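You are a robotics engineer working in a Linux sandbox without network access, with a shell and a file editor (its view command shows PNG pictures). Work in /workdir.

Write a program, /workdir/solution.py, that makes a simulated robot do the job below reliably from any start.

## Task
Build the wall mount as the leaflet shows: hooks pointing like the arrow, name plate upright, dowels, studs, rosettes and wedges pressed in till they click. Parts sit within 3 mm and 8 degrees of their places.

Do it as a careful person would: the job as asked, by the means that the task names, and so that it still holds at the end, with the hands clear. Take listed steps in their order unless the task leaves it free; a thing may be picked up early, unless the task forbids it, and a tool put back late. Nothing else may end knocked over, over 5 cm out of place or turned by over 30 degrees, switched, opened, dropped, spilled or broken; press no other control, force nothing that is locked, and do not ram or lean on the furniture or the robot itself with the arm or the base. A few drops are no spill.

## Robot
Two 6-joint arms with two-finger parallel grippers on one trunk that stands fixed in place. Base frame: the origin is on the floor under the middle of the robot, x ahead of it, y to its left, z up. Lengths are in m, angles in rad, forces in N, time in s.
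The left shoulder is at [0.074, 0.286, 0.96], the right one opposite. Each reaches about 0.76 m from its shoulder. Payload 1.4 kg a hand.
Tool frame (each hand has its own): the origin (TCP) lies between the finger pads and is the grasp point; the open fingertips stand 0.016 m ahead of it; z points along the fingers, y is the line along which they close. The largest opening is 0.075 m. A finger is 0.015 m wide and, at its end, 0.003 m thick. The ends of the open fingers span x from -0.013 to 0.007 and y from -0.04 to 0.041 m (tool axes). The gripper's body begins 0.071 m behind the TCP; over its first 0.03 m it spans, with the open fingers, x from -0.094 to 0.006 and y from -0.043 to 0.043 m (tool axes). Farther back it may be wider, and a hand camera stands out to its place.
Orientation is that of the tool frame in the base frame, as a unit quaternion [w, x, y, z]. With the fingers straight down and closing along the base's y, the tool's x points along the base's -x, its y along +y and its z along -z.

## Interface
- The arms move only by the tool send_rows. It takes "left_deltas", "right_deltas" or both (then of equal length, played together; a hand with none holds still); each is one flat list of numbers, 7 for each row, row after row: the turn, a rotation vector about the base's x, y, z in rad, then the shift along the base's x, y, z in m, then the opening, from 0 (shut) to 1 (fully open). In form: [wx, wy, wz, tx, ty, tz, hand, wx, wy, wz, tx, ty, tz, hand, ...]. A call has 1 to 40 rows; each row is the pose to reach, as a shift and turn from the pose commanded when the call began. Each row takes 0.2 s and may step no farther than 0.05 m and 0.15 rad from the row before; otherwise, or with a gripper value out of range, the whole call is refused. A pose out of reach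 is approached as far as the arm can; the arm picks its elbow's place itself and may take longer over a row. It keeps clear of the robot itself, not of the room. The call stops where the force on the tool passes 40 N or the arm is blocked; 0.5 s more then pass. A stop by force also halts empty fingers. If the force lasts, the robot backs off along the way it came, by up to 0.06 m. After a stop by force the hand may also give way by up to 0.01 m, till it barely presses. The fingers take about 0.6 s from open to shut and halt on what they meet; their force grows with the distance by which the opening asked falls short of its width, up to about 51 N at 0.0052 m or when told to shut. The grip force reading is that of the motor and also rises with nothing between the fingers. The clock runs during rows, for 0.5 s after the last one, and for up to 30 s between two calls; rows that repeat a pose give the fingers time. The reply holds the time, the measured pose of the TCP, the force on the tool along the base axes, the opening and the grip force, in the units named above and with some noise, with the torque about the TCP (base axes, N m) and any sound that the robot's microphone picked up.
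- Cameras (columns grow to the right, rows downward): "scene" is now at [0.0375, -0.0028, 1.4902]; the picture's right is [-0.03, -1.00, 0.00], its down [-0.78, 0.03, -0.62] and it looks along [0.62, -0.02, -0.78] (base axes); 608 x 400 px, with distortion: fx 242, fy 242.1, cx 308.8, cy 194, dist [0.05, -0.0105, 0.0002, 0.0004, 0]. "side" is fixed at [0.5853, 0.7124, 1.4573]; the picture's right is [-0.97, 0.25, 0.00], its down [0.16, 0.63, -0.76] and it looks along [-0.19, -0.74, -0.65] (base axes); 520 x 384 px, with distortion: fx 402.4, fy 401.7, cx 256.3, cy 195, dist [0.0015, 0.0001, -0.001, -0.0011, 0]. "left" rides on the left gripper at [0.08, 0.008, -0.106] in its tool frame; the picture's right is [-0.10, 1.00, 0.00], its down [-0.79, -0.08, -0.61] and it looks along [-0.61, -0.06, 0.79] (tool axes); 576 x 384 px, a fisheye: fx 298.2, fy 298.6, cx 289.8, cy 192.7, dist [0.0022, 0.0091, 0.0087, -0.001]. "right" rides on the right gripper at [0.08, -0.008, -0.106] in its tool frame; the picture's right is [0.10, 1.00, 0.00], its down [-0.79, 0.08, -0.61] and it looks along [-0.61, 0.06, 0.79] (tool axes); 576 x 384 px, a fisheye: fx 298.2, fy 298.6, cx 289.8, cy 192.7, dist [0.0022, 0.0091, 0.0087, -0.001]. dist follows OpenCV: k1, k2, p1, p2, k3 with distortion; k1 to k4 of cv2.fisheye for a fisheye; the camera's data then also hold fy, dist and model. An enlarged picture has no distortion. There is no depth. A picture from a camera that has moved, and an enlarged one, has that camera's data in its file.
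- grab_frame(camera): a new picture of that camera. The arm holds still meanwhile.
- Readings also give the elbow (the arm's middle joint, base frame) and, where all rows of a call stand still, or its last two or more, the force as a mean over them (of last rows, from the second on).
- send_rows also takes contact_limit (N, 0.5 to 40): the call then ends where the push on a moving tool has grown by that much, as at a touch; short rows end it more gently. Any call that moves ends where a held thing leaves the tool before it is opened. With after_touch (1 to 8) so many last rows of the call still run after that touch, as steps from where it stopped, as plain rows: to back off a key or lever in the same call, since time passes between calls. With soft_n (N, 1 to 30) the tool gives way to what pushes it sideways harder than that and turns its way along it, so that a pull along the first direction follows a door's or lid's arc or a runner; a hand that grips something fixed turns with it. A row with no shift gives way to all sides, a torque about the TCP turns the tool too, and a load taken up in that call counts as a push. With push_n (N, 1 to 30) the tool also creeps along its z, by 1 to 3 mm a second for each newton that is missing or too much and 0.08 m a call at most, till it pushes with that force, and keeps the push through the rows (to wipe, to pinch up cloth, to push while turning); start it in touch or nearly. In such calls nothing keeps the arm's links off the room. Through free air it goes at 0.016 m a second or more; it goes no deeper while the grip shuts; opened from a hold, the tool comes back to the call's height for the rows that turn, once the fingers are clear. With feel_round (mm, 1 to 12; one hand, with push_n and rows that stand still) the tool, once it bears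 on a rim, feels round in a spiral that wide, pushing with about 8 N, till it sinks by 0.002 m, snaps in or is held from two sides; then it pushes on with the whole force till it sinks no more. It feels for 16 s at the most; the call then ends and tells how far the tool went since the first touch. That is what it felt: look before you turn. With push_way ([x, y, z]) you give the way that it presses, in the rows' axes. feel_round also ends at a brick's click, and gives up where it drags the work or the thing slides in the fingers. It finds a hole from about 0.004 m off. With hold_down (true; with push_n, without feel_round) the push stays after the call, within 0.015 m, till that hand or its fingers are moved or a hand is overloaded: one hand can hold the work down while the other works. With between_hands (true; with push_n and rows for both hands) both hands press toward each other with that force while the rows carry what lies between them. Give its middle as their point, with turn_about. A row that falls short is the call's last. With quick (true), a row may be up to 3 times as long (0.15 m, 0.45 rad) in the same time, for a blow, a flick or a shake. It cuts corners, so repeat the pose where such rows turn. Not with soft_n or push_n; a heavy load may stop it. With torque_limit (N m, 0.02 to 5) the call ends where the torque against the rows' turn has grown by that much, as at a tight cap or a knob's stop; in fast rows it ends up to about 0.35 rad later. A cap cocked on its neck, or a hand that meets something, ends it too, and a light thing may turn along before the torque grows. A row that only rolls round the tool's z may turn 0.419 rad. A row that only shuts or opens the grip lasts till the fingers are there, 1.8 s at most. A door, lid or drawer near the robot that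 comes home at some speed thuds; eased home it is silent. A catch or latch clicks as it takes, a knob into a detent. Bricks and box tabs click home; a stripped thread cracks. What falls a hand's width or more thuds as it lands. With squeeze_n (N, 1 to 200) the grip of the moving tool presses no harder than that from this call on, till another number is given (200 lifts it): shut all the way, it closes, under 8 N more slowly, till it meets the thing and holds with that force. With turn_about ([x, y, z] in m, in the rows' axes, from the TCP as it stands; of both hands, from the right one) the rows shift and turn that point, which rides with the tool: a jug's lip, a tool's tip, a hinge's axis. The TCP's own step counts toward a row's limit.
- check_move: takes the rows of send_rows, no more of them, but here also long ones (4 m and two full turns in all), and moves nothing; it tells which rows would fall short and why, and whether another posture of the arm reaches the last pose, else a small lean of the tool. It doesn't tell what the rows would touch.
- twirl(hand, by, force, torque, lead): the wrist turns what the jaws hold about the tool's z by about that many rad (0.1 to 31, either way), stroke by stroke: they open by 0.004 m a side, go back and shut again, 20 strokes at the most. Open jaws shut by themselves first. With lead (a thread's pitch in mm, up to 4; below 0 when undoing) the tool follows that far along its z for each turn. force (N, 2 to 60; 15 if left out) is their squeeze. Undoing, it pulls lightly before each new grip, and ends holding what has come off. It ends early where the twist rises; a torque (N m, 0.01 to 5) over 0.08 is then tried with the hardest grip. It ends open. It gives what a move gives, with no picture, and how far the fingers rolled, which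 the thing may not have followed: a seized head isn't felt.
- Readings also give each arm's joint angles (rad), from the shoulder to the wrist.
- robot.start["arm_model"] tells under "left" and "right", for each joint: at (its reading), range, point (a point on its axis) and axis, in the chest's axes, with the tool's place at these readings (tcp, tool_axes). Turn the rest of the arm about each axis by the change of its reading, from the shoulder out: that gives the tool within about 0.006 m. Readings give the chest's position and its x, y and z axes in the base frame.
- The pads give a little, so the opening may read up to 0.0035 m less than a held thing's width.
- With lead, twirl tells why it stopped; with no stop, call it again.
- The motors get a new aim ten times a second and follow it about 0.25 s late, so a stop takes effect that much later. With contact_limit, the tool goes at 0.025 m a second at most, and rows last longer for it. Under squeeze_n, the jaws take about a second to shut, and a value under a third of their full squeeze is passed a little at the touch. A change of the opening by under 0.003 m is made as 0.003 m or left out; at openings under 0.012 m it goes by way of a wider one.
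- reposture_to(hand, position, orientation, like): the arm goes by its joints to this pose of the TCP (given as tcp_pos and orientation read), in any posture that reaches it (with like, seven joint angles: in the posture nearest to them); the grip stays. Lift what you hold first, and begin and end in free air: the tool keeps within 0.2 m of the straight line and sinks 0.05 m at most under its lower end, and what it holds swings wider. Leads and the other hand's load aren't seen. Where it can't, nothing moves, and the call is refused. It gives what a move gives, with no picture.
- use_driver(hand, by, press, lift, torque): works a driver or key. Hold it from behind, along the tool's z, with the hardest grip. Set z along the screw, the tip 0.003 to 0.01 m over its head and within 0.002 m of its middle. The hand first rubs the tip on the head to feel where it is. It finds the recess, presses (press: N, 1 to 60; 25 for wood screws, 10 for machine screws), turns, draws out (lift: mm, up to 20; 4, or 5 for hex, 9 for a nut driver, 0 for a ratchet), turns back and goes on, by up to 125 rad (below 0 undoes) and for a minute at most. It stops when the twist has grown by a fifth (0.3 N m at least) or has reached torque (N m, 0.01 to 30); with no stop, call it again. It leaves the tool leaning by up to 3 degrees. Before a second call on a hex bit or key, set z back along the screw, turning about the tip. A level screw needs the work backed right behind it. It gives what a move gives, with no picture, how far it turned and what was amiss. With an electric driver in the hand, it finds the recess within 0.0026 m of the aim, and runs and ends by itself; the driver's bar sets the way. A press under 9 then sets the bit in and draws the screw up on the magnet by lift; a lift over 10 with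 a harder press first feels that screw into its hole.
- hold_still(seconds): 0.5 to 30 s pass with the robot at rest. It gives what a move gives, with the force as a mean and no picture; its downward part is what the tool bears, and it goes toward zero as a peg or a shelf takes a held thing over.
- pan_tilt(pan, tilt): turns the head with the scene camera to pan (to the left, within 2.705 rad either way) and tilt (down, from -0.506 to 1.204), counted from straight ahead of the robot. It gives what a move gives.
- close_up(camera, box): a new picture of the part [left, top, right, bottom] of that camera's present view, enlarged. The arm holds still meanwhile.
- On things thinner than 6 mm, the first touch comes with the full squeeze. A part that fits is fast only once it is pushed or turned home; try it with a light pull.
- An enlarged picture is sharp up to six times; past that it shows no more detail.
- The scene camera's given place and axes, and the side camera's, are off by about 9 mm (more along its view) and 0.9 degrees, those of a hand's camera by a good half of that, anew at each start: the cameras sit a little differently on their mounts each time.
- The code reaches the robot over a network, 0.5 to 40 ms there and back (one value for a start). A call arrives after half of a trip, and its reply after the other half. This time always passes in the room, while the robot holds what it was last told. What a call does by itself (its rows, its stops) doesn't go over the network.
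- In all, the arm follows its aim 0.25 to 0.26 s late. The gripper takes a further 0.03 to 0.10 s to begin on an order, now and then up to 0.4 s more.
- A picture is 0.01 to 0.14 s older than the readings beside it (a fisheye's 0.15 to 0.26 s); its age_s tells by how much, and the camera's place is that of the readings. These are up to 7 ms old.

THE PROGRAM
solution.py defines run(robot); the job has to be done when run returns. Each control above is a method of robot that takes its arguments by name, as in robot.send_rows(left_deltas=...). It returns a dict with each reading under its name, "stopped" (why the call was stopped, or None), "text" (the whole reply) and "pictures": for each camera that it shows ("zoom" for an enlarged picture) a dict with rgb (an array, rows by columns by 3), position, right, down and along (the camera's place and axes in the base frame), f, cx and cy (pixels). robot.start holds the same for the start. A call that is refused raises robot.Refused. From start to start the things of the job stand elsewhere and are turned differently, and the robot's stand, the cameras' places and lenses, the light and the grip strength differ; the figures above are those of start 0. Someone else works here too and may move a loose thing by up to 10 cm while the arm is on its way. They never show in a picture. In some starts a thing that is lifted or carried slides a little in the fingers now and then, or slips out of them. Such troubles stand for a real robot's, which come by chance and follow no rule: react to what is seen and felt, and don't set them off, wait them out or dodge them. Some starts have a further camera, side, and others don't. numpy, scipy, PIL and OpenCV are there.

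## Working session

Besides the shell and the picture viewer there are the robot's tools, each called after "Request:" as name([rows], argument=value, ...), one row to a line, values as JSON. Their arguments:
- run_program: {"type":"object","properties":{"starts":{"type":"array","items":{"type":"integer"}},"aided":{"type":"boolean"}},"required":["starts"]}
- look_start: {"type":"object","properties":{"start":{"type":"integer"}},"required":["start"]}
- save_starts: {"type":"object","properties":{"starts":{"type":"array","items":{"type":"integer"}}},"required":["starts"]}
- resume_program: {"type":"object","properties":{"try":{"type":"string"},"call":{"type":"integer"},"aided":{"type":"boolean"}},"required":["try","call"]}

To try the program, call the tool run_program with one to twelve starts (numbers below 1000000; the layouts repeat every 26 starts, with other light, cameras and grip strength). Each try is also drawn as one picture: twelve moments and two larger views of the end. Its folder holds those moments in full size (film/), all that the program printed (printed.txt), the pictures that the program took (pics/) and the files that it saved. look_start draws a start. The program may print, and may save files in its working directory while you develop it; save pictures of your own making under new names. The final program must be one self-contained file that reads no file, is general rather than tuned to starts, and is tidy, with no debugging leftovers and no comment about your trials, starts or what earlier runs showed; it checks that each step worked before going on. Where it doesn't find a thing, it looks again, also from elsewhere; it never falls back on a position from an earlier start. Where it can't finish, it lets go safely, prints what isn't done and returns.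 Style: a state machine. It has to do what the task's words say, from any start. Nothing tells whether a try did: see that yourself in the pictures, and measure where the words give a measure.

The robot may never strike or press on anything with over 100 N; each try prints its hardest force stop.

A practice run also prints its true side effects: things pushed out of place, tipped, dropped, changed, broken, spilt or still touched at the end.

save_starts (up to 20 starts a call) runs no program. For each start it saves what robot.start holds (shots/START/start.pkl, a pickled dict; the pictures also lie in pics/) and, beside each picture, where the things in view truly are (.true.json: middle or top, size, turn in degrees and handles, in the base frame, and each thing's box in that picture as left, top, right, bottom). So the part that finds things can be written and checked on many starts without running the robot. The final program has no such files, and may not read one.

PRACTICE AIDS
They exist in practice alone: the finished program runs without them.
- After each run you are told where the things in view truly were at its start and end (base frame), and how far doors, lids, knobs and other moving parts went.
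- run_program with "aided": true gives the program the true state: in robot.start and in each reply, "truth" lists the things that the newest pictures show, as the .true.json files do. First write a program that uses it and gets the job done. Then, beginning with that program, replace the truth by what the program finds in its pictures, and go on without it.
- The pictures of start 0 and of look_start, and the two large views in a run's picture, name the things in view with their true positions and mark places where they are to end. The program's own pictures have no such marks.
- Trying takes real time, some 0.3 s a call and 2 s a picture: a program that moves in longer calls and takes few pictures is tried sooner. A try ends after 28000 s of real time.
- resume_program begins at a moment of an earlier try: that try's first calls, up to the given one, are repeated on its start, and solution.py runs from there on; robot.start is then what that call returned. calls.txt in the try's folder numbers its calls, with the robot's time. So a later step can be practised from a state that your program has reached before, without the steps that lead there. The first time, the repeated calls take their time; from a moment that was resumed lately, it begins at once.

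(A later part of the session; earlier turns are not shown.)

```bash
cd /workdir && cat src/70_job.py
```

```text
# ---------------------------------------------------------------- the job

State = enum.Enum("State", "PREPARE SURVEY CALIBRATE PLAN SEARCH EXAMINE APPROACH GRASP CARRY ALIGN DRAW ENTER PUSH "
                           "RELEASE CHECK PRESS SHOVE RECOVER FINISH")
# Tool poses of the left hand from which its camera sees the tray: place, yaw and tilt in degrees.
CALIBRATION_POSES = [((-0.1, 0.1, 0.17), 0, 35), ((-0.08, 0.12, 0.15), -80, 10), ((-0.12, 0, 0.16), -30, 20),
                     ((-0.1, 0.25, 0.15), 60, 15), ((-0.05, 0.3, 0.14), 0, 30)]
SEARCH_POSES = [((-0.02, 0.1, 0.2), 0, 0), ((0, 0.36, 0.2), 0, 0), ((0.1, 0.3, 0.2), 0, 15),
                ((-0.1, 0.2, 0.2), -80, 0), ((-0.1, 0.45, 0.2), 60, 0)]
# How far along the line of sight, where the camera is least sure, a part is aimed off at each try to enter.
ENTRY_OFFSETS = np.array([0, 0, 0, -0.8, 0.8, -1.6, 1.6]) * MM
# How far behind its middle, away from the hook, a wedge is pressed at each try.
WEDGE_OFFSETS = np.array([3.2, 2.2, 4.2, 1.5, 3.2, 2.2]) * MM
MOST_SETBACKS = 60


class Job:
    """The state machine. Each state is a method that returns the next state; whatever goes wrong leads to RECOVER."""

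    def __init__(self, robot):
        self.rig = Rig(robot)
        self.bench = None
        self.arm = self.part = self.transfer = self.target = self.held = self.in_hand = self.intended = None
        self.drifts = []
        self.setbacks = 0.0
        self.tries = Counter()

    def run(self):
        state = State.PREPARE
        state = resumed(self, state)  # dev
        while state:
            log("==", state.name, self.part and self.part.kind.name, "%.0f s, cpu %.0f, %d MB" % (time.time() - STARTED, time.process_time(), __import__("resource").getrusage(0).ru_maxrss / 1000))  # dev
            checkpoint(self, state)  # dev
            try:
                state = getattr(self, state.name.lower())()
            except Exception as trouble:
                self.note(f"{state.name.lower()}: {trouble}")
                if not isinstance(trouble, Trouble): log("CRASH", __import__("traceback").format_exc())  # dev
                state = None if state is State.FINISH else State.RECOVER if self.bench else State.FINISH
            if state and self.setbacks > MOST_SETBACKS + (0 if self.held is None else 5):
                state = State.FINISH

    def note(self, setback):
        print(setback)
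        self.setbacks += 1

    # ------------------------------------------------------------ looking

    def look(self, pressing=False):
        held = [] if self.held is None else [(self.part.kind.shape, self.held)]
        return self.rig.look(self.arm, self.bench.things(self.part if held else None), held, pressing)

    def fingers_in(self, view):
        """The gripper's shape and pose in a view of the hand's camera."""
        return gripper_shape(round(self.arm.gap / MM)), view.pose @ inverse(self.arm.mount)

    def hiding(self, view, part):
        """What may hide a part in a view of the hand's camera: the fingers, the tray, and other parts."""
        near = [other for other in self.bench.parts if other is not part
                and np.linalg.norm(other.middle - view.eye) < np.linalg.norm(part.middle - view.eye) + 0.1]
        return [self.fingers_in(view), (TRAY, np.eye(4)), *shapes_of(near)]

    def shows(self, view, part):
        return share_shown(view, part.kind.shape, part.pose, self.hiding(view, part)) > 0.35

    def refit(self, part, wide, earlier=()):
        """Finds a part that stands by itself anew in a view of the hand's camera. Returns whether it is there."""
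        close, others = self.rig.look_closely(self.arm, wide, part), self.hiding(wide, part)
        support, T = fit_at_rest(part, close, others, earlier, self.bench.open_places())
        log("refit", part.kind.name, short(difference(T, part.pose)), support, "at", (T[:3, 3] / MM).round(1))  # dev
        snap("refit", close, [(part.kind.shape, T)], others=others)  # dev
        if support < (FAIR if earlier or part.place or part.kind is HOOK
                      else max(SURE - 0.06 * self.bench.doubted(part.kind), FAIR)):
            return False
        if part.place and T[2, 3] < part.place.pose[2, 3]:
            sight = wide.eye - part.middle
            T = shifted(T, sight * (part.place.pose - T)[2, 3] / max(sight[2], 0.04))
        part.pose, part.seen_closely, part.doubtful = T, True, False
        return True

    def look_at_held(self, pressing=False):
        """Finds the part in the fingers anew, unless other parts hide it, and sets its pose. Returns the wide view."""
        if abs(self.held_width() - self.transfer.width) > 3 * MM:
            raise Trouble(f"the fingers are {self.arm.gap / MM:.1f} mm apart, which is not the part's width")
        view, part = self.look(pressing), self.part
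        shape, tool, others = part.kind.shape, self.fingers_in(view)[1], self.hiding(view, part)
        part.pose = tool @ self.held
        shown = share_shown(view, shape, part.pose, others) / (share_shown(view, shape, part.pose, others[:2]) + 0.01)
        if shown < 0.48:
            log("held hidden", shown, "at", (part.pose[:3, 3] / MM).round(1))  # dev
            return view
        close, others[0] = self.rig.look_closely(self.arm, view, part), (gripper_shape(round(self.arm.gap / MM) + 0.8), tool)
        still = self.in_hand and keeps_still(close, self.in_hand, shape, part.pose, others[0])
        support, T = fit_in_fingers(close, shape, part.pose, tool, others, still, pressing, 0.3 * (1 - shown))
        self.in_hand = close
        log("held", short(difference(inverse(tool) @ T, self.held)), support, shown, "still" if still else "moved", "at", (T[:3, 3] / MM).round(1), "axis", (T[:2, 2] / DEG).round(1))  # dev
        snap("held", close, [(part.kind.shape, T)], others=others)  # dev
        if support > 0.35:
            part.pose, self.held = T, inverse(tool) @ T
        elif not pressing:
            raise Trouble(f"the {part.kind.name} does not show in the fingers as it should")
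        return view

    def held_width(self):
        return self.arm.gap + 1.5 * MM

    def look_from(self, arm, place, yaw, tilt):
        """Takes the arm to a pose that is given for the left hand. Returns its camera's view, or None."""
        self.take(arm)
        T = tool_pose(np.multiply(place, (1, arm.side, 1)), yaw * DEG * arm.side, tilt * DEG)
        self.rig.travel(arm, arm.within_reach(T), self.bench.relief(), FULL_GAP)
        if not arm.mount_known:
            self.rig.find_fingers(arm)
        return self.look() if arm.mount_known else None

    def take_stock(self, view, around, reach, hints=()):
        """Takes stock of the parts within that distance of a point, by a view of the hand's camera."""
        flat = mosaic([view], *(around[:2, None] + (-reach, reach)), grain=0.5 * MM)
        self.bench.take_stock(flat, [self.fingers_in(view)], hints)

    def look_around(self, view):
        """Looks for the part in the rest of this view, since it is not where it was taken to be."""
        part, bench = self.part, self.bench
        self.note(f"The {part.kind.name} is not where it was taken to be.")
        bench.parts.remove(part)
        bench.doubts.append(part)
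        bench.failures.append(self.arm.tool)
        missing = bench.missing(part.kind)
        self.take_stock(view, part.middle, 0.16, [part.middle])
        return State.PLAN if bench.missing(part.kind) < missing else State.SURVEY

    def check_guides(self, view):
        """Makes sure that the parts through and along which the held one is to go are in their places."""
        for guide in self.bench.guides_of(self.target.place):
            if self.shows(view, guide):
                T, weights = fit_pose([view], guide.kind.shape, guide.pose, likely_moves(1 * MM, 1e-5, 1e-4, 1 * DEG),
                                      self.hiding(view, guide), (4 * MM, 2 * MM, 0.8 * MM))
                log("guide", guide.kind.name, short(difference(T, guide.place.pose)), len(weights), weights.mean())  # dev
                if weights.mean() > 0.25:
                    guide.pose = guide.pose if guide.kind is HOOK else T
                elif not self.tries[guide, self.target.place]:
                    self.tries[guide, self.target.place] += 1
                    raise Trouble(f"the {guide.kind.name} does not show in its place")

    # ------------------------------------------------------------ moving

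    def take(self, arm):
        """Makes this the working arm, with the other one out of its way."""
        self.arm = arm
        for other in self.rig.arms:
            if other is not arm:
                self.rig.park(other, self.bench.relief)

    def plate_is_off(self):
        """Whether the held part is a stud for which the plate's hole lies too far beside the board's."""
        place = self.target.place
        return (self.part.kind is STUD and np.linalg.norm(self.bench.play_at(place)[:2]) > 1.3 * MM
                and self.tries["draw", place] < 5)

    def goal(self):
        """The pose in which the held part is to be let go; a stud has to pass both the plate and the board."""
        play = self.bench.play_at(self.target.place)
        if self.part.kind is STUD and not self.plate_is_off():
            play = np.clip(0.3 * play, -0.4 * MM, 0.4 * MM)
        return nudged(self.target.pose, play)

    def over_mouth(self, height):
        """The held part's pose at that height over the one in which it begins to enter."""
        goal, place = self.goal(), self.target.place
        if place:
            return shifted(goal, place.mouth(height)[:3, 3] - self.target.pose[:3, 3])
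        depth = -self.bench.relief(self.part).grown(2).clearance(apply(goal, self.part.kind.shape.skin))
        return shifted(goal, EZ * (max(depth, 0) + height))

    def allowance(self, view):
        """How far to aim beside the mouth: against the drift of tries that were blocked, and toward the wrist, from
        under which the tool swings away when a peg touches the rim."""
        part = self.part
        swing = 0.004 * ((self.arm.tool @ WRIST)[:3] - part.middle) * is_round(part.kind)
        guess = unit((part.middle - view.eye) * (1, 1, 0)) * ENTRY_OFFSETS[len(self.drifts)]
        return (guess - 0.8 * np.mean(self.drifts or [-swing / 0.8], axis=0)) * (1, 1, 0)

    def choose_release(self, places):
        """Plans anew where to let go of the part as it now lies in the fingers."""
        target = plan_release(self.transfer, self.held, places, self.bench.surroundings(self.part))
        if target is None:
            raise Trouble(f"there is no room to put the {self.part.kind.name} down as it is held")
        self.target = target
        self.setbacks += 0.25
        log("release at", self.target.pose[:3, 3] / MM, lean(self.target.tool), bool(self.target.place))  # dev
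        return State.CARRY

    def press_down(self, tool, clicks):
        for force in (17, 24, 30) if clicks else (2,):
            self.rig.bear(self.arm, tool, force)
            if self.rig.clicked:
                break

    def let_go(self, play):
        """Opens the fingers and draws them back from the part."""
        self.held = None
        self.rig.glide(self.arm, self.arm.tool @ pose(-EZ * self.transfer.retreat), wait=2,
                       opening=min((self.transfer.width + 2 * play) / FULL_GAP, 1.0))

    def set_down(self):
        """Lowers what the hand holds till it meets something, and lets it go."""
        arm = self.arm
        room = self.bench.relief(self.part).clearance(apply(arm.tool, hand_points(arm.gap)))
        self.rig.glide(arm, shifted(arm.aim, -EZ * max(room - 2 * MM, 0)), stride=3 * MM, contact_limit=8)
        self.let_go(4 * MM)

    def hover(self, arm, down, height):
        """Brings the shut fingers to that height over a pose in which they touch a part, steering by the camera."""
        self.take(arm)
        self.intended, goal = down, shifted(down, EZ * height)
        self.rig.travel(arm, arm.raised(goal, goal[2, 3] + 0.025), self.bench.relief(), 0.0)
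        self.rig.clicked = False
        self.look()
        back = arm.run_up(goal, self.bench.relief().grown(2), hand_points(0.0))
        for share in (0.8, 0.5, 0.5, 0.5):
            if self.rig.creep(arm, goal, back, contact_limit=15):
                raise Trouble(f"the fingers met something above the {self.part.kind.name}")
            self.look()
            arm.make_up(goal, share)
            log("miss", short(difference(arm.tool, goal)))  # dev
            if np.linalg.norm((arm.tool - goal)[:2, 3]) < 0.9 * MM:
                break

    def after_push(self):
        """A click tells that the part is home; without one, it takes a look."""
        if not (self.part.place.clicks and self.rig.clicked):
            return State.CHECK
        self.part.pose, self.part.home = self.part.place.pose, True
        log("placed", self.part.kind.name, "clicked")  # dev
        return State.SURVEY

    # ------------------------------------------------------------ states

    def prepare(self):
        """Finds the tray and the leaflet with the head camera."""
        if self.bench is None:
            for arm in self.rig.arms:
                self.rig.follow(arm, [arm.parked])
        for pan, tilt in ((0.0, 1.0), (0.1, 0.9), (-0.1, 1.1)):
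            self.rig.call("pan_tilt", pan=pan, tilt=tilt)
            if self.rig.find_tray():
                self.bench = Bench(self.rig.arms, find_leaflet(self.rig.head), self.bench and self.bench.parts)
                return State.SURVEY
        raise Trouble("the tray is not to be seen")

    def survey(self):
        """Takes stock of the parts with the head camera."""
        self.part = self.intended = None
        self.take(None)
        view = self.rig.overview()
        if view is None:
            self.note("The tray is not where it was seen.")
            return State.PREPARE
        self.bench.take_stock(view)
        return State.PLAN if all(arm.calibrated for arm in self.rig.arms) else State.CALIBRATE

    def calibrate(self):
        """Learns how each arm's readings err, from views of the tray."""
        for arm in self.rig.arms:
            for lookout in CALIBRATION_POSES * 2:
                if not arm.calibrated:
                    self.look_from(arm, *lookout)
            if not arm.calibrated:
                raise Trouble(f"the {arm.hand} hand's camera does not find the tray or the fingers")
        self.bench.ground = self.bench.fixed_things(self.rig.arms)
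        return State.PLAN

    def plan(self):
        """Chooses the part to be dealt with next, and what to do with it."""
        bench, places = self.bench, self.bench.open_places()
        self.transfer = None
        while self.rig.pops:
            bench.loosen_near(self.rig.pops.pop())
        self.part = next((part for part in bench.parts if part.doubtful), None)
        if self.part:
            return State.EXAMINE
< truncated lines 282-308 >
        if sweep == 4:
            self.note(f"No loose {kind.name} is to be seen.")
            return State.FINISH
        view = self.look_from(self.rig.arms[sweep % 2], *SEARCH_POSES[turn])
        self.take_stock(view, self.arm.tool[:3, 3], 0.25)
        return State.SURVEY if turn == len(SEARCH_POSES) - 1 else State.PLAN

    def examine(self):
        """Takes a hand's camera to where it sees the part well."""
        self.tries["examine", self.part] += 1
        self.setbacks += 0.25
        found = plan_look(self.part, self.rig.arms, self.bench.surroundings())
        if found is None or self.tries["examine", self.part] > 8:
            self.part.seen_closely, self.part.doubtful = True, False
            return State.PLAN
        arm, self.intended = found
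        log("examine", arm.hand, lean(self.intended), self.intended[:3, 3] / MM)  # dev
        self.take(arm)
        self.rig.travel(arm, self.intended, self.bench.relief(), FULL_GAP)
        return State.CHECK

    def approach(self):
        """Comes down to the part in two steps, and finds it anew at each."""
        arm, part, source = self.transfer.arm, self.part, self.transfer.source
        self.take(arm)
        self.intended = source.tool
        behind = inverse(source.pose) @ source.tool @ pose(-EZ * self.transfer.retreat)
        T = part.pose @ behind
        self.rig.travel(arm, arm.raised(T, T[2, 3] + 0.05), self.bench.relief(), self.transfer.width + 2 * source.play)
        view = self.look()
        if not self.shows(view, part):
            if not part.seen_closely:
                return State.EXAMINE
        elif not self.refit(part, view):
            return self.look_around(view)
        if self.bench.place_taken_by(part):
            return State.CHECK
        far, turn = apart(part.pose, source.pose)
        if far > 4 * MM or turn > 8 * DEG:
            self.setbacks += 0.25
            return State.PLAN
        T = part.pose
        if self.rig.glide(arm, T @ behind, contact_limit=20) and self.rig.creep(arm, T @ behind, contact_limit=15):
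            raise Trouble("the hand met something above the part")
        near = self.look()
        if self.shows(near, part) and not self.refit(part, near, [view]):
            return self.look_around(near)
        if apart(part.pose, T)[0] > 4 * MM:
            raise Trouble(f"the {part.kind.name} has moved")
        return State.GRASP

    def grasp(self):
        """Brings the fingers round the part, shuts them, and keeps a picture of how it lies between them."""
        arm, part = self.arm, self.part
        grip = inverse(self.transfer.source.pose) @ self.transfer.source.tool
        goal = part.pose @ grip
        for attempt in range(3):
            if self.rig.creep(arm, goal, -goal[:3, 2] * 7 * MM if attempt else None, contact_limit=15):
                raise Trouble(f"the fingers met something beside the {part.kind.name}")
            view = self.look()
            miss = apart(arm.tool, goal)[0]
            log("miss", short(difference(arm.tool, goal)))  # dev
            if miss < 1.4 * MM:
                break
            arm.make_up(goal, 0.7)
        if miss > 3 * MM:
            raise Trouble(f"the fingers stay {miss / MM:.0f} mm short of their place on the {part.kind.name}")
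        self.rig.set_gap(arm, 0)
        if abs(self.held_width() - self.transfer.width) > 3 * MM:
            self.let_go(self.transfer.source.play)
            part.doubtful = True
            raise Trouble(f"the fingers did not shut on the {part.kind.name} as planned")
        self.held, self.in_hand = pinched(inverse(arm.tool) @ part.pose, grip), self.rig.look_closely(arm, view, part)
        snap("grasp", self.in_hand, [(part.kind.shape, arm.tool @ self.held)], others=self.hiding(view, part))  # dev
        self.tries["recover"] = 0
        return State.CARRY

    def carry(self):
        """Takes the part over its target, high enough for the camera to see it past the other parts."""
        arm, relief, skin = self.arm, self.bench.relief(self.part), self.part.kind.shape.skin
        poses = shifted(self.over_mouth(14 * MM), np.outer(np.arange(4) * 15 * MM, EZ))
        tools = poses @ inverse(self.held)
        sights = [relief.openness(tool[None, :3] @ CAMERA, apply(T, skin[::7]))[0] for T, tool in zip(poses, tools)]
        best = (np.minimum(sights, 0.85) - (arm.margin(tools) < 0.05)).argmax()
        self.intended = self.target.tool
        DROP[0] = self.part.kind.name  # dev
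        self.rig.travel(arm, tools[best], relief, load=apply(self.held, skin[::len(skin) // 300 + 1]),
                        leaving=[arm.raised(arm.tool, arm.tool[2, 3] + 0.022)])
        self.drifts = []
        return State.ALIGN

    def align(self):
        """Brings the part down to just over its mouth, steering by the camera."""
        arm, part, place = self.arm, self.part, self.target.place
        height = (1.2 if place and not place.travel else 3) * MM
        relief, aimed = self.bench.relief(part).grown(2), None
        for attempt in range(8):
            view = self.look_at_held()
            far, turn = apart(self.target.pose @ inverse(self.held), self.target.tool)
            if far > 3.5 * MM or turn > 4 * DEG:
                return self.choose_release(self.bench.open_places() if place else [])
            if place and attempt < 2:
                self.check_guides(view)
            goal = shifted(self.over_mouth(height), self.allowance(view))
            miss = difference(part.pose, goal)
            log("miss", short(miss))  # dev
            if attempt and fits_mouth(part.kind, miss, (0.85 + 0.15 * attempt) * (1 if place else 2)):
                arm.lag, self.rig.clicked = difference(arm.aim, arm.tool), False
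                return State.DRAW if self.plate_is_off() else State.ENTER
            if attempt:
                arm.make_up(aimed, 0.8 if attempt == 1 else 0.5)
            aimed = goal @ inverse(self.held)
            if not attempt:
                back = arm.run_up(aimed, relief, np.vstack([hand_points(arm.gap), apply(self.held, part.kind.shape.skin)]))
            if self.rig.creep(arm, aimed, back, contact_limit=12):
                raise Trouble(f"the hand or the {part.kind.name} met something on the way down")
        raise Trouble(f"the {part.kind.name} stays {np.linalg.norm(miss[:2]) / MM:.1f} mm off its aim")

    def draw(self):
        """Dips a stud into the plate's hole, and draws that over the hole in the board."""
        arm, place = self.arm, self.target.place
        self.tries["draw", place] += 1
        off = self.bench.play_at(place)[:3]
        dipped = shifted(arm.aim, EZ * (BOARD + 3 * MM - self.part.pose[2, 3]))
        drawn = shifted(dipped, -off - unit(off) * 0.4 * MM * self.tries["draw", place])
        log("draw", off / MM)  # dev
        self.rig.glide(arm, dipped, drawn, stride=1 * MM, contact_limit=12)
        self.rig.glide(arm, shifted(arm.aim, EZ * 0.02), stride=3 * MM)
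        return State.ALIGN

    def enter(self):
        """Lowers the part gently as far as it goes without a push, and looks whether it went in."""
        arm, part, place, start = self.arm, self.part, self.target.place, self.part.pose
        rim = place.last_rim if place else self.over_mouth(0)[2, 3]
        low = max(self.goal()[2, 3], place.pose[2, 3] + 4 * MM if place and place.clicks else -1)
        if place and not place.travel and start[2, 3] < rim + 2.5 * MM:
            return State.RELEASE
        if rim - low < 3 * MM:
            return State.PUSH
        self.rig.glide(arm, shifted(arm.aim, EZ * (low - MM - start[2, 3])), stride=1.5 * MM, contact_limit=12)
        self.look_at_held(pressing=True)
        if part.pose[2, 3] < rim - 2.2 * MM:
            return State.RELEASE if place and self.goal()[2, 3] > max(place.pose[2, 3] + MM, part.pose[2, 3] - 3 * MM) else State.PUSH
        log("BLOCKED")  # dev
        self.rig.glide(arm, shifted(arm.tool, EZ * (self.over_mouth(10 * MM) - part.pose)[2, 3]), stride=3 * MM)
        self.drifts.append(np.clip((part.pose - start)[:3, 3], -MM, MM))
        if len(self.drifts) == len(ENTRY_OFFSETS):
            raise Trouble(f"the {part.kind.name} does not go in")
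        return State.ALIGN

    def push(self):
        """Takes the part all the way down, harder each time until it clicks."""
        part, place, goal = self.part, self.target.place, self.goal()
        clicks, before = place and place.clicks and goal[2, 3] < place.pose[2, 3] + MM, part.pose[2, 3]
        self.press_down(goal @ inverse(self.held), clicks)
        if not (clicks and self.rig.clicked):
            self.look_at_held(pressing=True)
            if place and not place.clicks and min(before, part.pose[2, 3]) > goal[2, 3] + 3 * MM:
                raise Trouble(f"the {part.kind.name} stops short")
        return State.RELEASE

    def release(self):
        """Lets the part go. One that has gone in without a click is still to be pressed."""
        part, place = self.part, self.target.place
        self.let_go(self.target.play)
        if part.kind is PLATE: FAKE[0] = False  # dev
        if place:
            part.place, part.pose, self.tries["press", place] = place, place.holding(part.pose), 0
            return State.PRESS if place.clicks and not self.rig.clicked else self.after_push()
        fall = self.bench.relief(part).clearance(apply(self.target.pose, part.kind.shape.skin))
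        part.pose = nudged(shifted(self.target.pose, -EZ * fall * (fall > 3 * MM)),
                           difference(part.pose, self.target.pose) * (1, 1, 0, 0, 0, 1))
        return State.CHECK

    def check(self):
        """Looks how the part has come to rest. One that seems to have left its place is looked at from elsewhere too."""
        part, bench, untouched = self.part, self.bench, self.part.doubtful
        view = self.look()
        if not self.shows(view, part):
            bench.failures.append(self.arm.tool)
            return State.EXAMINE
        seen = self.refit(part, view)
        place = part.place or bench.place_taken_by(part)
        if seen and place and bench.stands_in(part, place):
            log("off by", short(difference(place.nearest(part.pose), place.pose)))  # dev
            part.place, part.pose = place, place.holding(part.pose)
            down = part.pose[2, 3] < place.pose[2, 3] + 1.5 * MM
            part.home = down and (not place.clicks or self.tries["press", place] >= 4)
            log("placed", part.kind.name, short(difference(part.pose, place.pose)), "home", part.home)  # dev
        elif part.place and self.tries["doubt", part] < 2 - seen:
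            self.tries["doubt", part] += 1
            bench.failures.append(self.arm.tool)
            return State.EXAMINE
        elif not seen:
            return self.look_around(view)
        elif place:
            self.note(f"The {part.kind.name} is off its place.")
            part.place, part.home = None, False
        self.tries["doubt", part] = self.tries["examine", part] = 0
        return State.PLAN if untouched or part.place and not part.home else State.SURVEY

    def press(self):
        """Presses a part home with the shut fingers; a wedge with their flat side toward its hook."""
        part, place = self.part, self.part.place
        self.tries["press", place] += 1
        proud, found = max(part.pose[2, 3] - place.pose[2, 3], 0), None
        top = apply(part.pose, EZ * part.kind.shape.corners[:, 2].max()) - EZ * proud
        if self.tries["press", place] <= len(WEDGE_OFFSETS):
            arms, surroundings = self.rig.arms, self.bench.surroundings(part)
            found = (plan_touch(top - EX * WEDGE_OFFSETS[self.tries["press", place] - 1], arms, surroundings, yaws=(-90, 90))
                     if part.kind is WEDGE else plan_touch(top, arms, surroundings))
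        if found is None:
            self.note(f"The {part.kind.name} cannot be pressed home.")
            return State.FINISH
        arm, down = found
        log("press", arm.hand, lean(down), down[:3, 3] / MM)  # dev
        self.hover(arm, down, proud + 3 * MM)
        self.press_down(down, True)
        self.rig.glide(arm, shifted(down, EZ * (proud + 0.03)))
        return self.after_push()

    def shove(self):
        """Moves a part that no hand can take as it lies, with the shut fingers."""
        part, kind = self.part, self.bench.open_places()[0].kind
        self.note(f"No hand can take the {part.kind.name} as it lies.")
        self.tries["shove", kind] += 1
        found = plan_shove(part, self.rig.arms, self.bench.surroundings(part))
        if self.tries["shove", kind] > 12:
            return State.FINISH
        if found is None:
            part.seen_closely = False
            return State.SURVEY
        arm, down, stroke, force = found
        log("shove", arm.hand, lean(down), down[:3, 3] / MM, stroke / MM, force, "from", part.middle / MM)  # dev
        self.hover(arm, down, part.skin[:, 2].max() + 3 * MM - apply(down, EZ * TIP)[2])
        self.rig.bear(arm, down, force, stroke)
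        self.rig.glide(arm, shifted(arm.tool, EZ * 0.03 - unit(stroke) * 5 * MM))
        self.bench.failures.append(down)
        part.pose, part.seen_closely, part.doubtful = shifted(part.pose, stroke - unit(stroke) * 4 * MM), False, True
        return State.SURVEY

    def recover(self):
        """Finds a safe way to be rid of what the hand holds, and goes back to looking."""
        arm, part = self.arm, self.part
        if self.intended is not None:
            self.bench.failures.append(self.intended)
            self.intended = None
        if self.held is None:
            return State.SURVEY
        self.tries["recover"] += 1
        for guide in self.bench.guides_of(self.target.place) if self.target.place else ():
            guide.doubtful = True
        self.rig.set_gap(arm, 0)
        if arm.gap < 2 * MM:
            print(f"The {part.kind.name} has left the fingers.")
            self.held, part.pose, part.seen_closely = None, self.transfer.source.pose, False
            self.bench.failures.append(self.transfer.source.tool)
            return State.SURVEY
        self.transfer = self.transfer._replace(width=self.held_width())
        if self.tries["recover"] < 3:
            return self.choose_release([])
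        self.set_down()
        part.pose, part.seen_closely = self.transfer.source.pose, False
        return State.SURVEY

    def finish(self):
        """Tells what is left undone, and takes the hands away."""
        parts = self.bench.parts if self.bench else []
        left = Counter(place.kind.name for place in PLACES if not any(p.place is place and p.home for p in parts))
        inspect(self)  # dev
        print("Not done: " + ", ".join(f"{count} x {name}" for name, count in left.items()) if left else "Done.")
        if self.held is not None:
            self.set_down()
        if self.bench:
            self.take(None)
        return None


def run(robot):
    Job(robot).run()
```

```bash
cd /workdir && sed -n 278,312p src/70_job.py; cat src/60_rig.py
```

```text
            bench.loosen_near(self.rig.pops.pop())
        self.part = next((part for part in bench.parts if part.doubtful), None)
        if self.part:
            return State.EXAMINE
        bench.settle()
        self.part = next((part for part in bench.parts if part.place and not part.home), None)
        if self.part:
            return State.PRESS
        if places and give_up(self, places[0].kind): return State.PLAN  # dev
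        if not places:
            return State.FINISH
        kind = places[0].kind
        parts = (bench.strays() if self.tries["shove", kind] < 4 else []) or bench.loose(kind)
        if not parts:
            return State.SEARCH
        self.transfer = bench.next_transfer(parts, places, self.rig.arms)
        if self.transfer and try_shove(self): return State.SHOVE  # dev
        if self.transfer is None:
            self.part = min(parts, key=lambda part: part.seen_closely)
            return State.SHOVE if self.part.seen_closely else State.EXAMINE
        self.part, self.target = self.transfer.part, self.transfer.target
        self.part.pose = self.transfer.source.pose
        self.setbacks += 0 if self.target.place else 0.25 if self.transfer.cost < 9 else 1
        log("plan", self.transfer.arm.hand, self.transfer.cost, "width", self.transfer.width / MM, *[(lean(s.tool), s.play / MM, (s.pose[:3, 3] / MM).round(1)) for s in (self.transfer.source, self.target)], "grip", (inverse(self.part.pose) @ self.transfer.source.tool)[:3, 3] / MM)  # dev
        return State.APPROACH

    def search(self):
        """Looks for a missing part with a hand's camera, from another pose each time."""
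        kind = self.bench.open_places()[0].kind
        sweep, turn = divmod(self.tries["search", kind], len(SEARCH_POSES))
        self.tries["search", kind] += 1
        if sweep == 4:
            self.note(f"No loose {kind.name} is to be seen.")
            return State.FINISH
        view = self.look_from(self.rig.arms[sweep % 2], *SEARCH_POSES[turn])
# ---------------------------------------------------------------- the robot's controls

class Trouble(Exception):
    """A step did not go as planned; the message tells what was seen or felt."""


class Rig:
    """Moves the arms and takes pictures, in the work frame."""

    def __init__(self, robot):
        self.robot = robot
        self.arms = [Arm(hand) for hand in HANDS]
        self.reply = robot.start
        self.head = None
        self.clicked, self.pops = False, []
        for arm in self.arms:
            if "left_tcp_pos" not in robot.start: continue  # dev
            arm.take_readings(robot.start)
            arm.commanded = arm.read

    def call(self, control, **arguments):
        self.reply = getattr(self.robot, control)(**arguments)
        for arm in self.arms:
            if arm.hand + "_tcp_pos" in self.reply:
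                arm.take_readings(self.reply)
        sounds = " ".join(line for line in self.reply["text"].splitlines() if line.startswith("heard"))
        for sound in re.findall("snap|click|pop", sounds):
            self.clicked = sound != "pop"
            if not self.clicked:
                self.pops.append(min((arm.tool[:3, 3] for arm in self.arms), key=lambda spot: spot[2]))
        trace(control, arguments, self)  # dev
        return self.reply

    def send(self, arm, poses, opening=None, **options):
        """Runs through commanded poses of the base frame, one a row. Returns why it stopped, or None."""
        arm.opening = arm.opening if opening is None else opening
        if inject(self, arm, poses): return "the held thing left the tool"  # dev
        for first in range(0, len(poses), 40):
            batch = np.array(poses[first:first + 40])
            steps = difference(batch, arm.commanded)
            rows = np.c_[steps[:, 3:], steps[:, :3], np.full(len(steps), arm.opening)]
            stopped = self.call("send_rows", **{arm.hand + "_deltas": rows.ravel().tolist()}, **options)["stopped"]
            if not stopped and apart(batch[-1], arm.read)[0] > 0.012:
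                stopped = "it fell short"
            arm.commanded = arm.read if stopped else batch[-1]
            log("     lag", short(difference(batch[-1], arm.read)))  # dev
            if stopped:
                return stopped
        return None

    def follow(self, arm, path, stride=0.04, rest=0, wait=0, **options):
        """Runs through a list of joint readings, in rows of about that length, with still rows before and after."""
        poses, last = [arm.commanded] * wait, arm.linkage.joints(arm.commanded)
        for q in np.clip(path, LOWEST + 0.005, HIGHEST - 0.005):
            fine = arm.linkage.chain(np.linspace(last, q, 9))[2]
            far, turn = apart(fine[1:], fine[:-1])
            count = int(np.ceil(8 * max(far.max() / stride, turn.max() / min(stride * 5, 0.14), 1e-3)))
            poses += list(arm.linkage.chain(np.linspace(last, q, count + 1)[1:])[2])
            last = q
        return self.send(arm, poses + poses[-1:] * rest, **options)

    def glide(self, arm, *poses, stride=0.01, rest=2, **options):
        """Moves the tool through these poses in straight lines. Returns why it stopped, or None."""
        path = [q for A, B in zip((arm.aim, *poses), poses) for q in arm.straight(A, B, stride)]
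        return self.follow(arm, path, rest=rest, **options)

    def creep(self, arm, goal, back=None, **options):
        """Eases the tool in to a goal, after backing off from it by that shift. The joints then lag much alike each time.

        Their friction may be taken for a touch, so a stop counts only if it comes again.
        """
        goal = nudged(goal, arm.lag)
        starts = [arm.aim] if back is None else [shifted(goal, back)] * 2
        far = apart(starts[0], goal)[0]
        steps = [between(goal, starts[0], left / far) for left in np.array([8, 5.5, 3.5, 2, 1, 0.4]) * MM if left < far]
        return (self.glide(arm, *starts[1:], *starts[1:], *steps, goal, **options)
                and self.glide(arm, goal, stride=2 * MM, **options))

    def bear(self, arm, goal, force, stroke=np.zeros(3)):
        """Takes the tool to a goal, presses straight down there with that force through a stroke, and eases off again."""
        goal = nudged(goal, arm.lag)
        path, along = arm.straight(arm.aim, goal, 2 * MM), arm.straight(goal, shifted(goal, stroke), 3 * MM)
        rising, falling = ((0.2, 0.4, 0.6, 0.75, 0.9, 1), (1, 0.6, 0.2, 0)) if force > 8 else ((0.5, 1), (0,))
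        path += [arm.bearing(path[-1], force * share) for share in rising] + [arm.bearing(q, force) for q in along]
        path += [arm.bearing(along[-1], force * share) for share in falling]
        self.follow(arm, path, rest=2, contact_limit=min(force + 14, 36))

    def travel(self, arm, goal, relief, gap=None, load=None, room=0.015, leaving=()):
        """Moves the tool through the leaving poses, then over the relief to the goal; load lists what it holds.

        The fingers go to the gap once they are above everything.
        """
        cloud = np.vstack([hand_points(arm.gap), *([] if gap is None else [hand_points(gap)]), *([] if load is None else [load])])
        arm.commanded = between(arm.commanded, arm.read, 0.3 if apart(arm.commanded, arm.read)[0] < 4 * MM else 1)
        relief = relief.grown(8)
        poses = [arm.aim, *leaving]
        for height in np.arange(0.03, 0.32, 0.01):
            ends = arm.raised(poses[-1], height), arm.raised(goal, height)
            tools = arm.pose_at(np.linspace(*arm.joints_for(np.array(ends)), 50))
            if min(relief.clearance(points).min() for points in (apply(tools, cloud), wrist_points(tools))) > room:
                break
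        up = [q for A, B in zip(poses, poses[1:]) for q in arm.straight(A, B, 0.01)]
        up += arm.straight(poses[-1], ends[0], 0.02) + [arm.joints_for(ends[0])]
        arm.offset = arm.lag = np.zeros(6)
        onward = [arm.joints_for(ends[1])] * 2 + arm.straight(ends[1], goal, 0.02)
        if gap is None:
            stopped = self.follow(arm, up + onward, rest=2)
        else:
            stopped = self.follow(arm, up) if ends[0][2, 3] > poses[0][2, 3] else None
            stopped = stopped or self.follow(arm, onward, rest=2, wait=3, opening=min(gap / FULL_GAP, 1.0))
        if stopped or apart(arm.tool, goal)[0] > 0.015:
            raise Trouble(f"the {arm.hand} hand did not get through: {stopped or 'the goal is out of its reach'}")
        if gap is not None and arm.gap > gap + 4 * MM:
            raise Trouble(f"the {arm.hand} hand's fingers do not shut")

    def park(self, arm, relief_of):
        if np.abs(arm.q - arm.parked).max() > 0.05:
            self.travel(arm, arm.pose_at(arm.parked), relief_of(), room=0.03)

    def set_gap(self, arm, gap, **options):
        self.send(arm, [arm.commanded] * 2, opening=min(gap / FULL_GAP, 1.0), **options)

    def picture(self, camera, box=None):
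        if box is None:
            return View(self.call("grab_frame", camera=camera)["pictures"][camera])
        return View(self.call("close_up", camera=camera, box=[int(v) for v in box])["pictures"]["zoom"])

    def close_up(self, camera, wide, points, least):
        """An enlarged picture of these points of a wide one, no smaller than so many of its pixels."""
        pixels = wide.project(points)
        low, high = pixels.min(0), pixels.max(0)
        half = np.minimum(np.maximum((high - low) / 2, least / 2), wide.size / 2)
        middle = np.clip((low + high) / 2, half, wide.size - half)
        view = self.picture(camera, np.r_[middle - half, middle + half])
        view.pose = wide.pose
        return view

    def look_closely(self, arm, wide, part):
        """A close-up of a part from where the hand's camera took this wide picture; that one itself for a long part."""
        shape = part.kind.shape
        if shape.size > 0.1:
            return wide
        view = self.close_up(arm.hand, wide, apply(part.pose, shape.middle + (shape.corners - shape.middle) * 1.5), 64)
        view.faint = 0.07
        return view

    def find_tray(self):
        """Sets the work frame by the head camera. Returns whether the tray was found."""
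        wide = self.picture("scene")
        wide.pose = inverse(flat_pose(0.52, 0, 0.751)) @ wide.told
        likeness, seen = tray_likeness(wide), wide.pose
        tries = [flat_pose(x, y, 0, yaw) @ seen for x in np.arange(-0.2, 0.2, 0.02)
                 for y in np.arange(-0.24, 0.25, 0.02) for yaw in np.arange(-3, 4) * 5 * DEG]
        wide.pose = max(tries, key=likeness)
        likeness, seen = tray_likeness(wide), wide.pose
        step, _ = search(lambda x: likeness(nudged(seen, x, np.zeros(3))), np.repeat([0.012, 0.02], 3))
        wide.pose = nudged(seen, step, np.zeros(3))
        locate_camera([wide], TRAY, reaches=(4, 2))
        views = [self.close_up("scene", wide, box_corners(MAT[:2], y, [0]), 60) for y in ((-0.42, 0), (0, 0.42))]
        _, weights = locate_camera(views, TRAY, reaches=(8, 4, 2))
        base = views[0].pose @ inverse(views[0].told)
        wide.pose = base @ wide.told
        self.head = wide
        origin = inverse(base)[:3, 3]
        for arm in self.arms:
            arm.base = inverse(flat_pose(*origin, -yaw_of(base)))
        log("tray", origin, yaw_of(base) / DEG, weights.mean())  # dev
        return weights.mean() > 0.4

    def find_fingers(self, arm):
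        """Measures how the hand's camera sits, if the fingers show well enough."""
        views, gaps = [self.picture(arm.hand)], [arm.gap]
        for gap in (0.055, 0.03):
            self.set_gap(arm, gap)
            views.append(self.picture(arm.hand, (190, 125, 390, 258)))
            gaps.append(arm.gap)
        self.set_gap(arm, FULL_GAP)
        for view in views:
            view.pose = inverse(arm.read) @ view.told
        arm.mount, support = find_mount(views, gaps)
        log("mount", arm.hand, difference(arm.mount, inverse(arm.read) @ views[0].told) * 1000, support)  # dev
        arm.mount_known = support > 0.45

    def overview(self):
        """A view straight down on the table, joined from enlarged pictures of the head camera; None without the tray."""
        boxes = [box_corners((-0.24, 0.2), (y - 0.165, y + 0.165), [0]) for y in (-0.39, -0.13, 0.13, 0.39)]
        views = [self.close_up("scene", self.head, box, 60) for box in boxes]
        wide = self.picture("scene")
        if not self.follow_tray(views):
            return None
        for view in [wide] + views:
            view.pose = self.head.pose
        return mosaic([wide] + views, (-0.26, 0.3), (-0.62, 0.62))

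    def follow_tray(self, views):
        """Lets the work frame go along with the tray if it has slid. Returns whether these views show the tray."""
        T, weights = fit_pose(views, TRAY, np.eye(4), likely_moves(5 * MM, 1e-6, 1e-6, 1 * DEG), (), (8 * MM, 4 * MM, 2 * MM))
        far, turn = apart(T, np.eye(4))
        log("tray at", short(difference(T, np.eye(4))), weights.mean())  # dev
        if far + 0.3 * turn > 1.5 * MM and weights.mean() > 0.4:
            self.head.pose = inverse(T) @ self.head.pose
            for arm in self.arms:
                arm.base = inverse(T) @ arm.base
        return weights.mean() > 0.3

    def look(self, arm, things=(), held=(), pressing=False):
        """A picture of the hand's camera, placed by the tray in it, or by the readings where the tray doesn't show.

        Things and held list (shape, pose) pairs that may hide the tray, the latter in the tool frame.
        """
        view = self.picture(arm.hand)
        expected = arm.tool @ arm.mount
        carried = [(gripper_shape(round(arm.gap / MM)), np.eye(4)), *held]
        known, tray = arm.calibrated, TRAY if expected[2, 3] > 0.045 else TRAY_FROM_THE_SIDE
        for rough in (False, True) if known else (True,):
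            view.pose = expected
            if rough:
                likeness = tray_likeness(view, [(s, arm.tool @ T) for s, T in carried])
                spread = np.repeat([0.004, 0.015] if known else [0.012, 0.05], 3)
                view.pose = nudged(expected, search(lambda x: likeness(nudged(expected, x)), spread)[0])
            others = [*things, *((s, view.pose @ inverse(arm.mount) @ T) for s, T in carried)]
            information, weights = locate_camera([view], tray, others, (8, 4, 2.5), *((0.0014, 0.006) if known else ()))
            seen = view.pose @ inverse(arm.mount)
            log("look", arm.hand, rough, len(weights), weights.mean(), short(difference(seen, arm.tool)))  # dev
            if len(weights) > 80 and weights.mean() > 0.45 and (not known or apart(seen, arm.tool)[0] < 0.012):
                if not pressing:
                    if np.trace(np.linalg.inv(information + np.eye(6))[:3, :3]) < (0.7 * MM) ** 2:
                        arm.learn(seen)
                    arm.offset = difference(seen, arm.pose_at(arm.q))
                return view
            if len(weights) <= 80:
                break
        view.pose = expected
        return view
```

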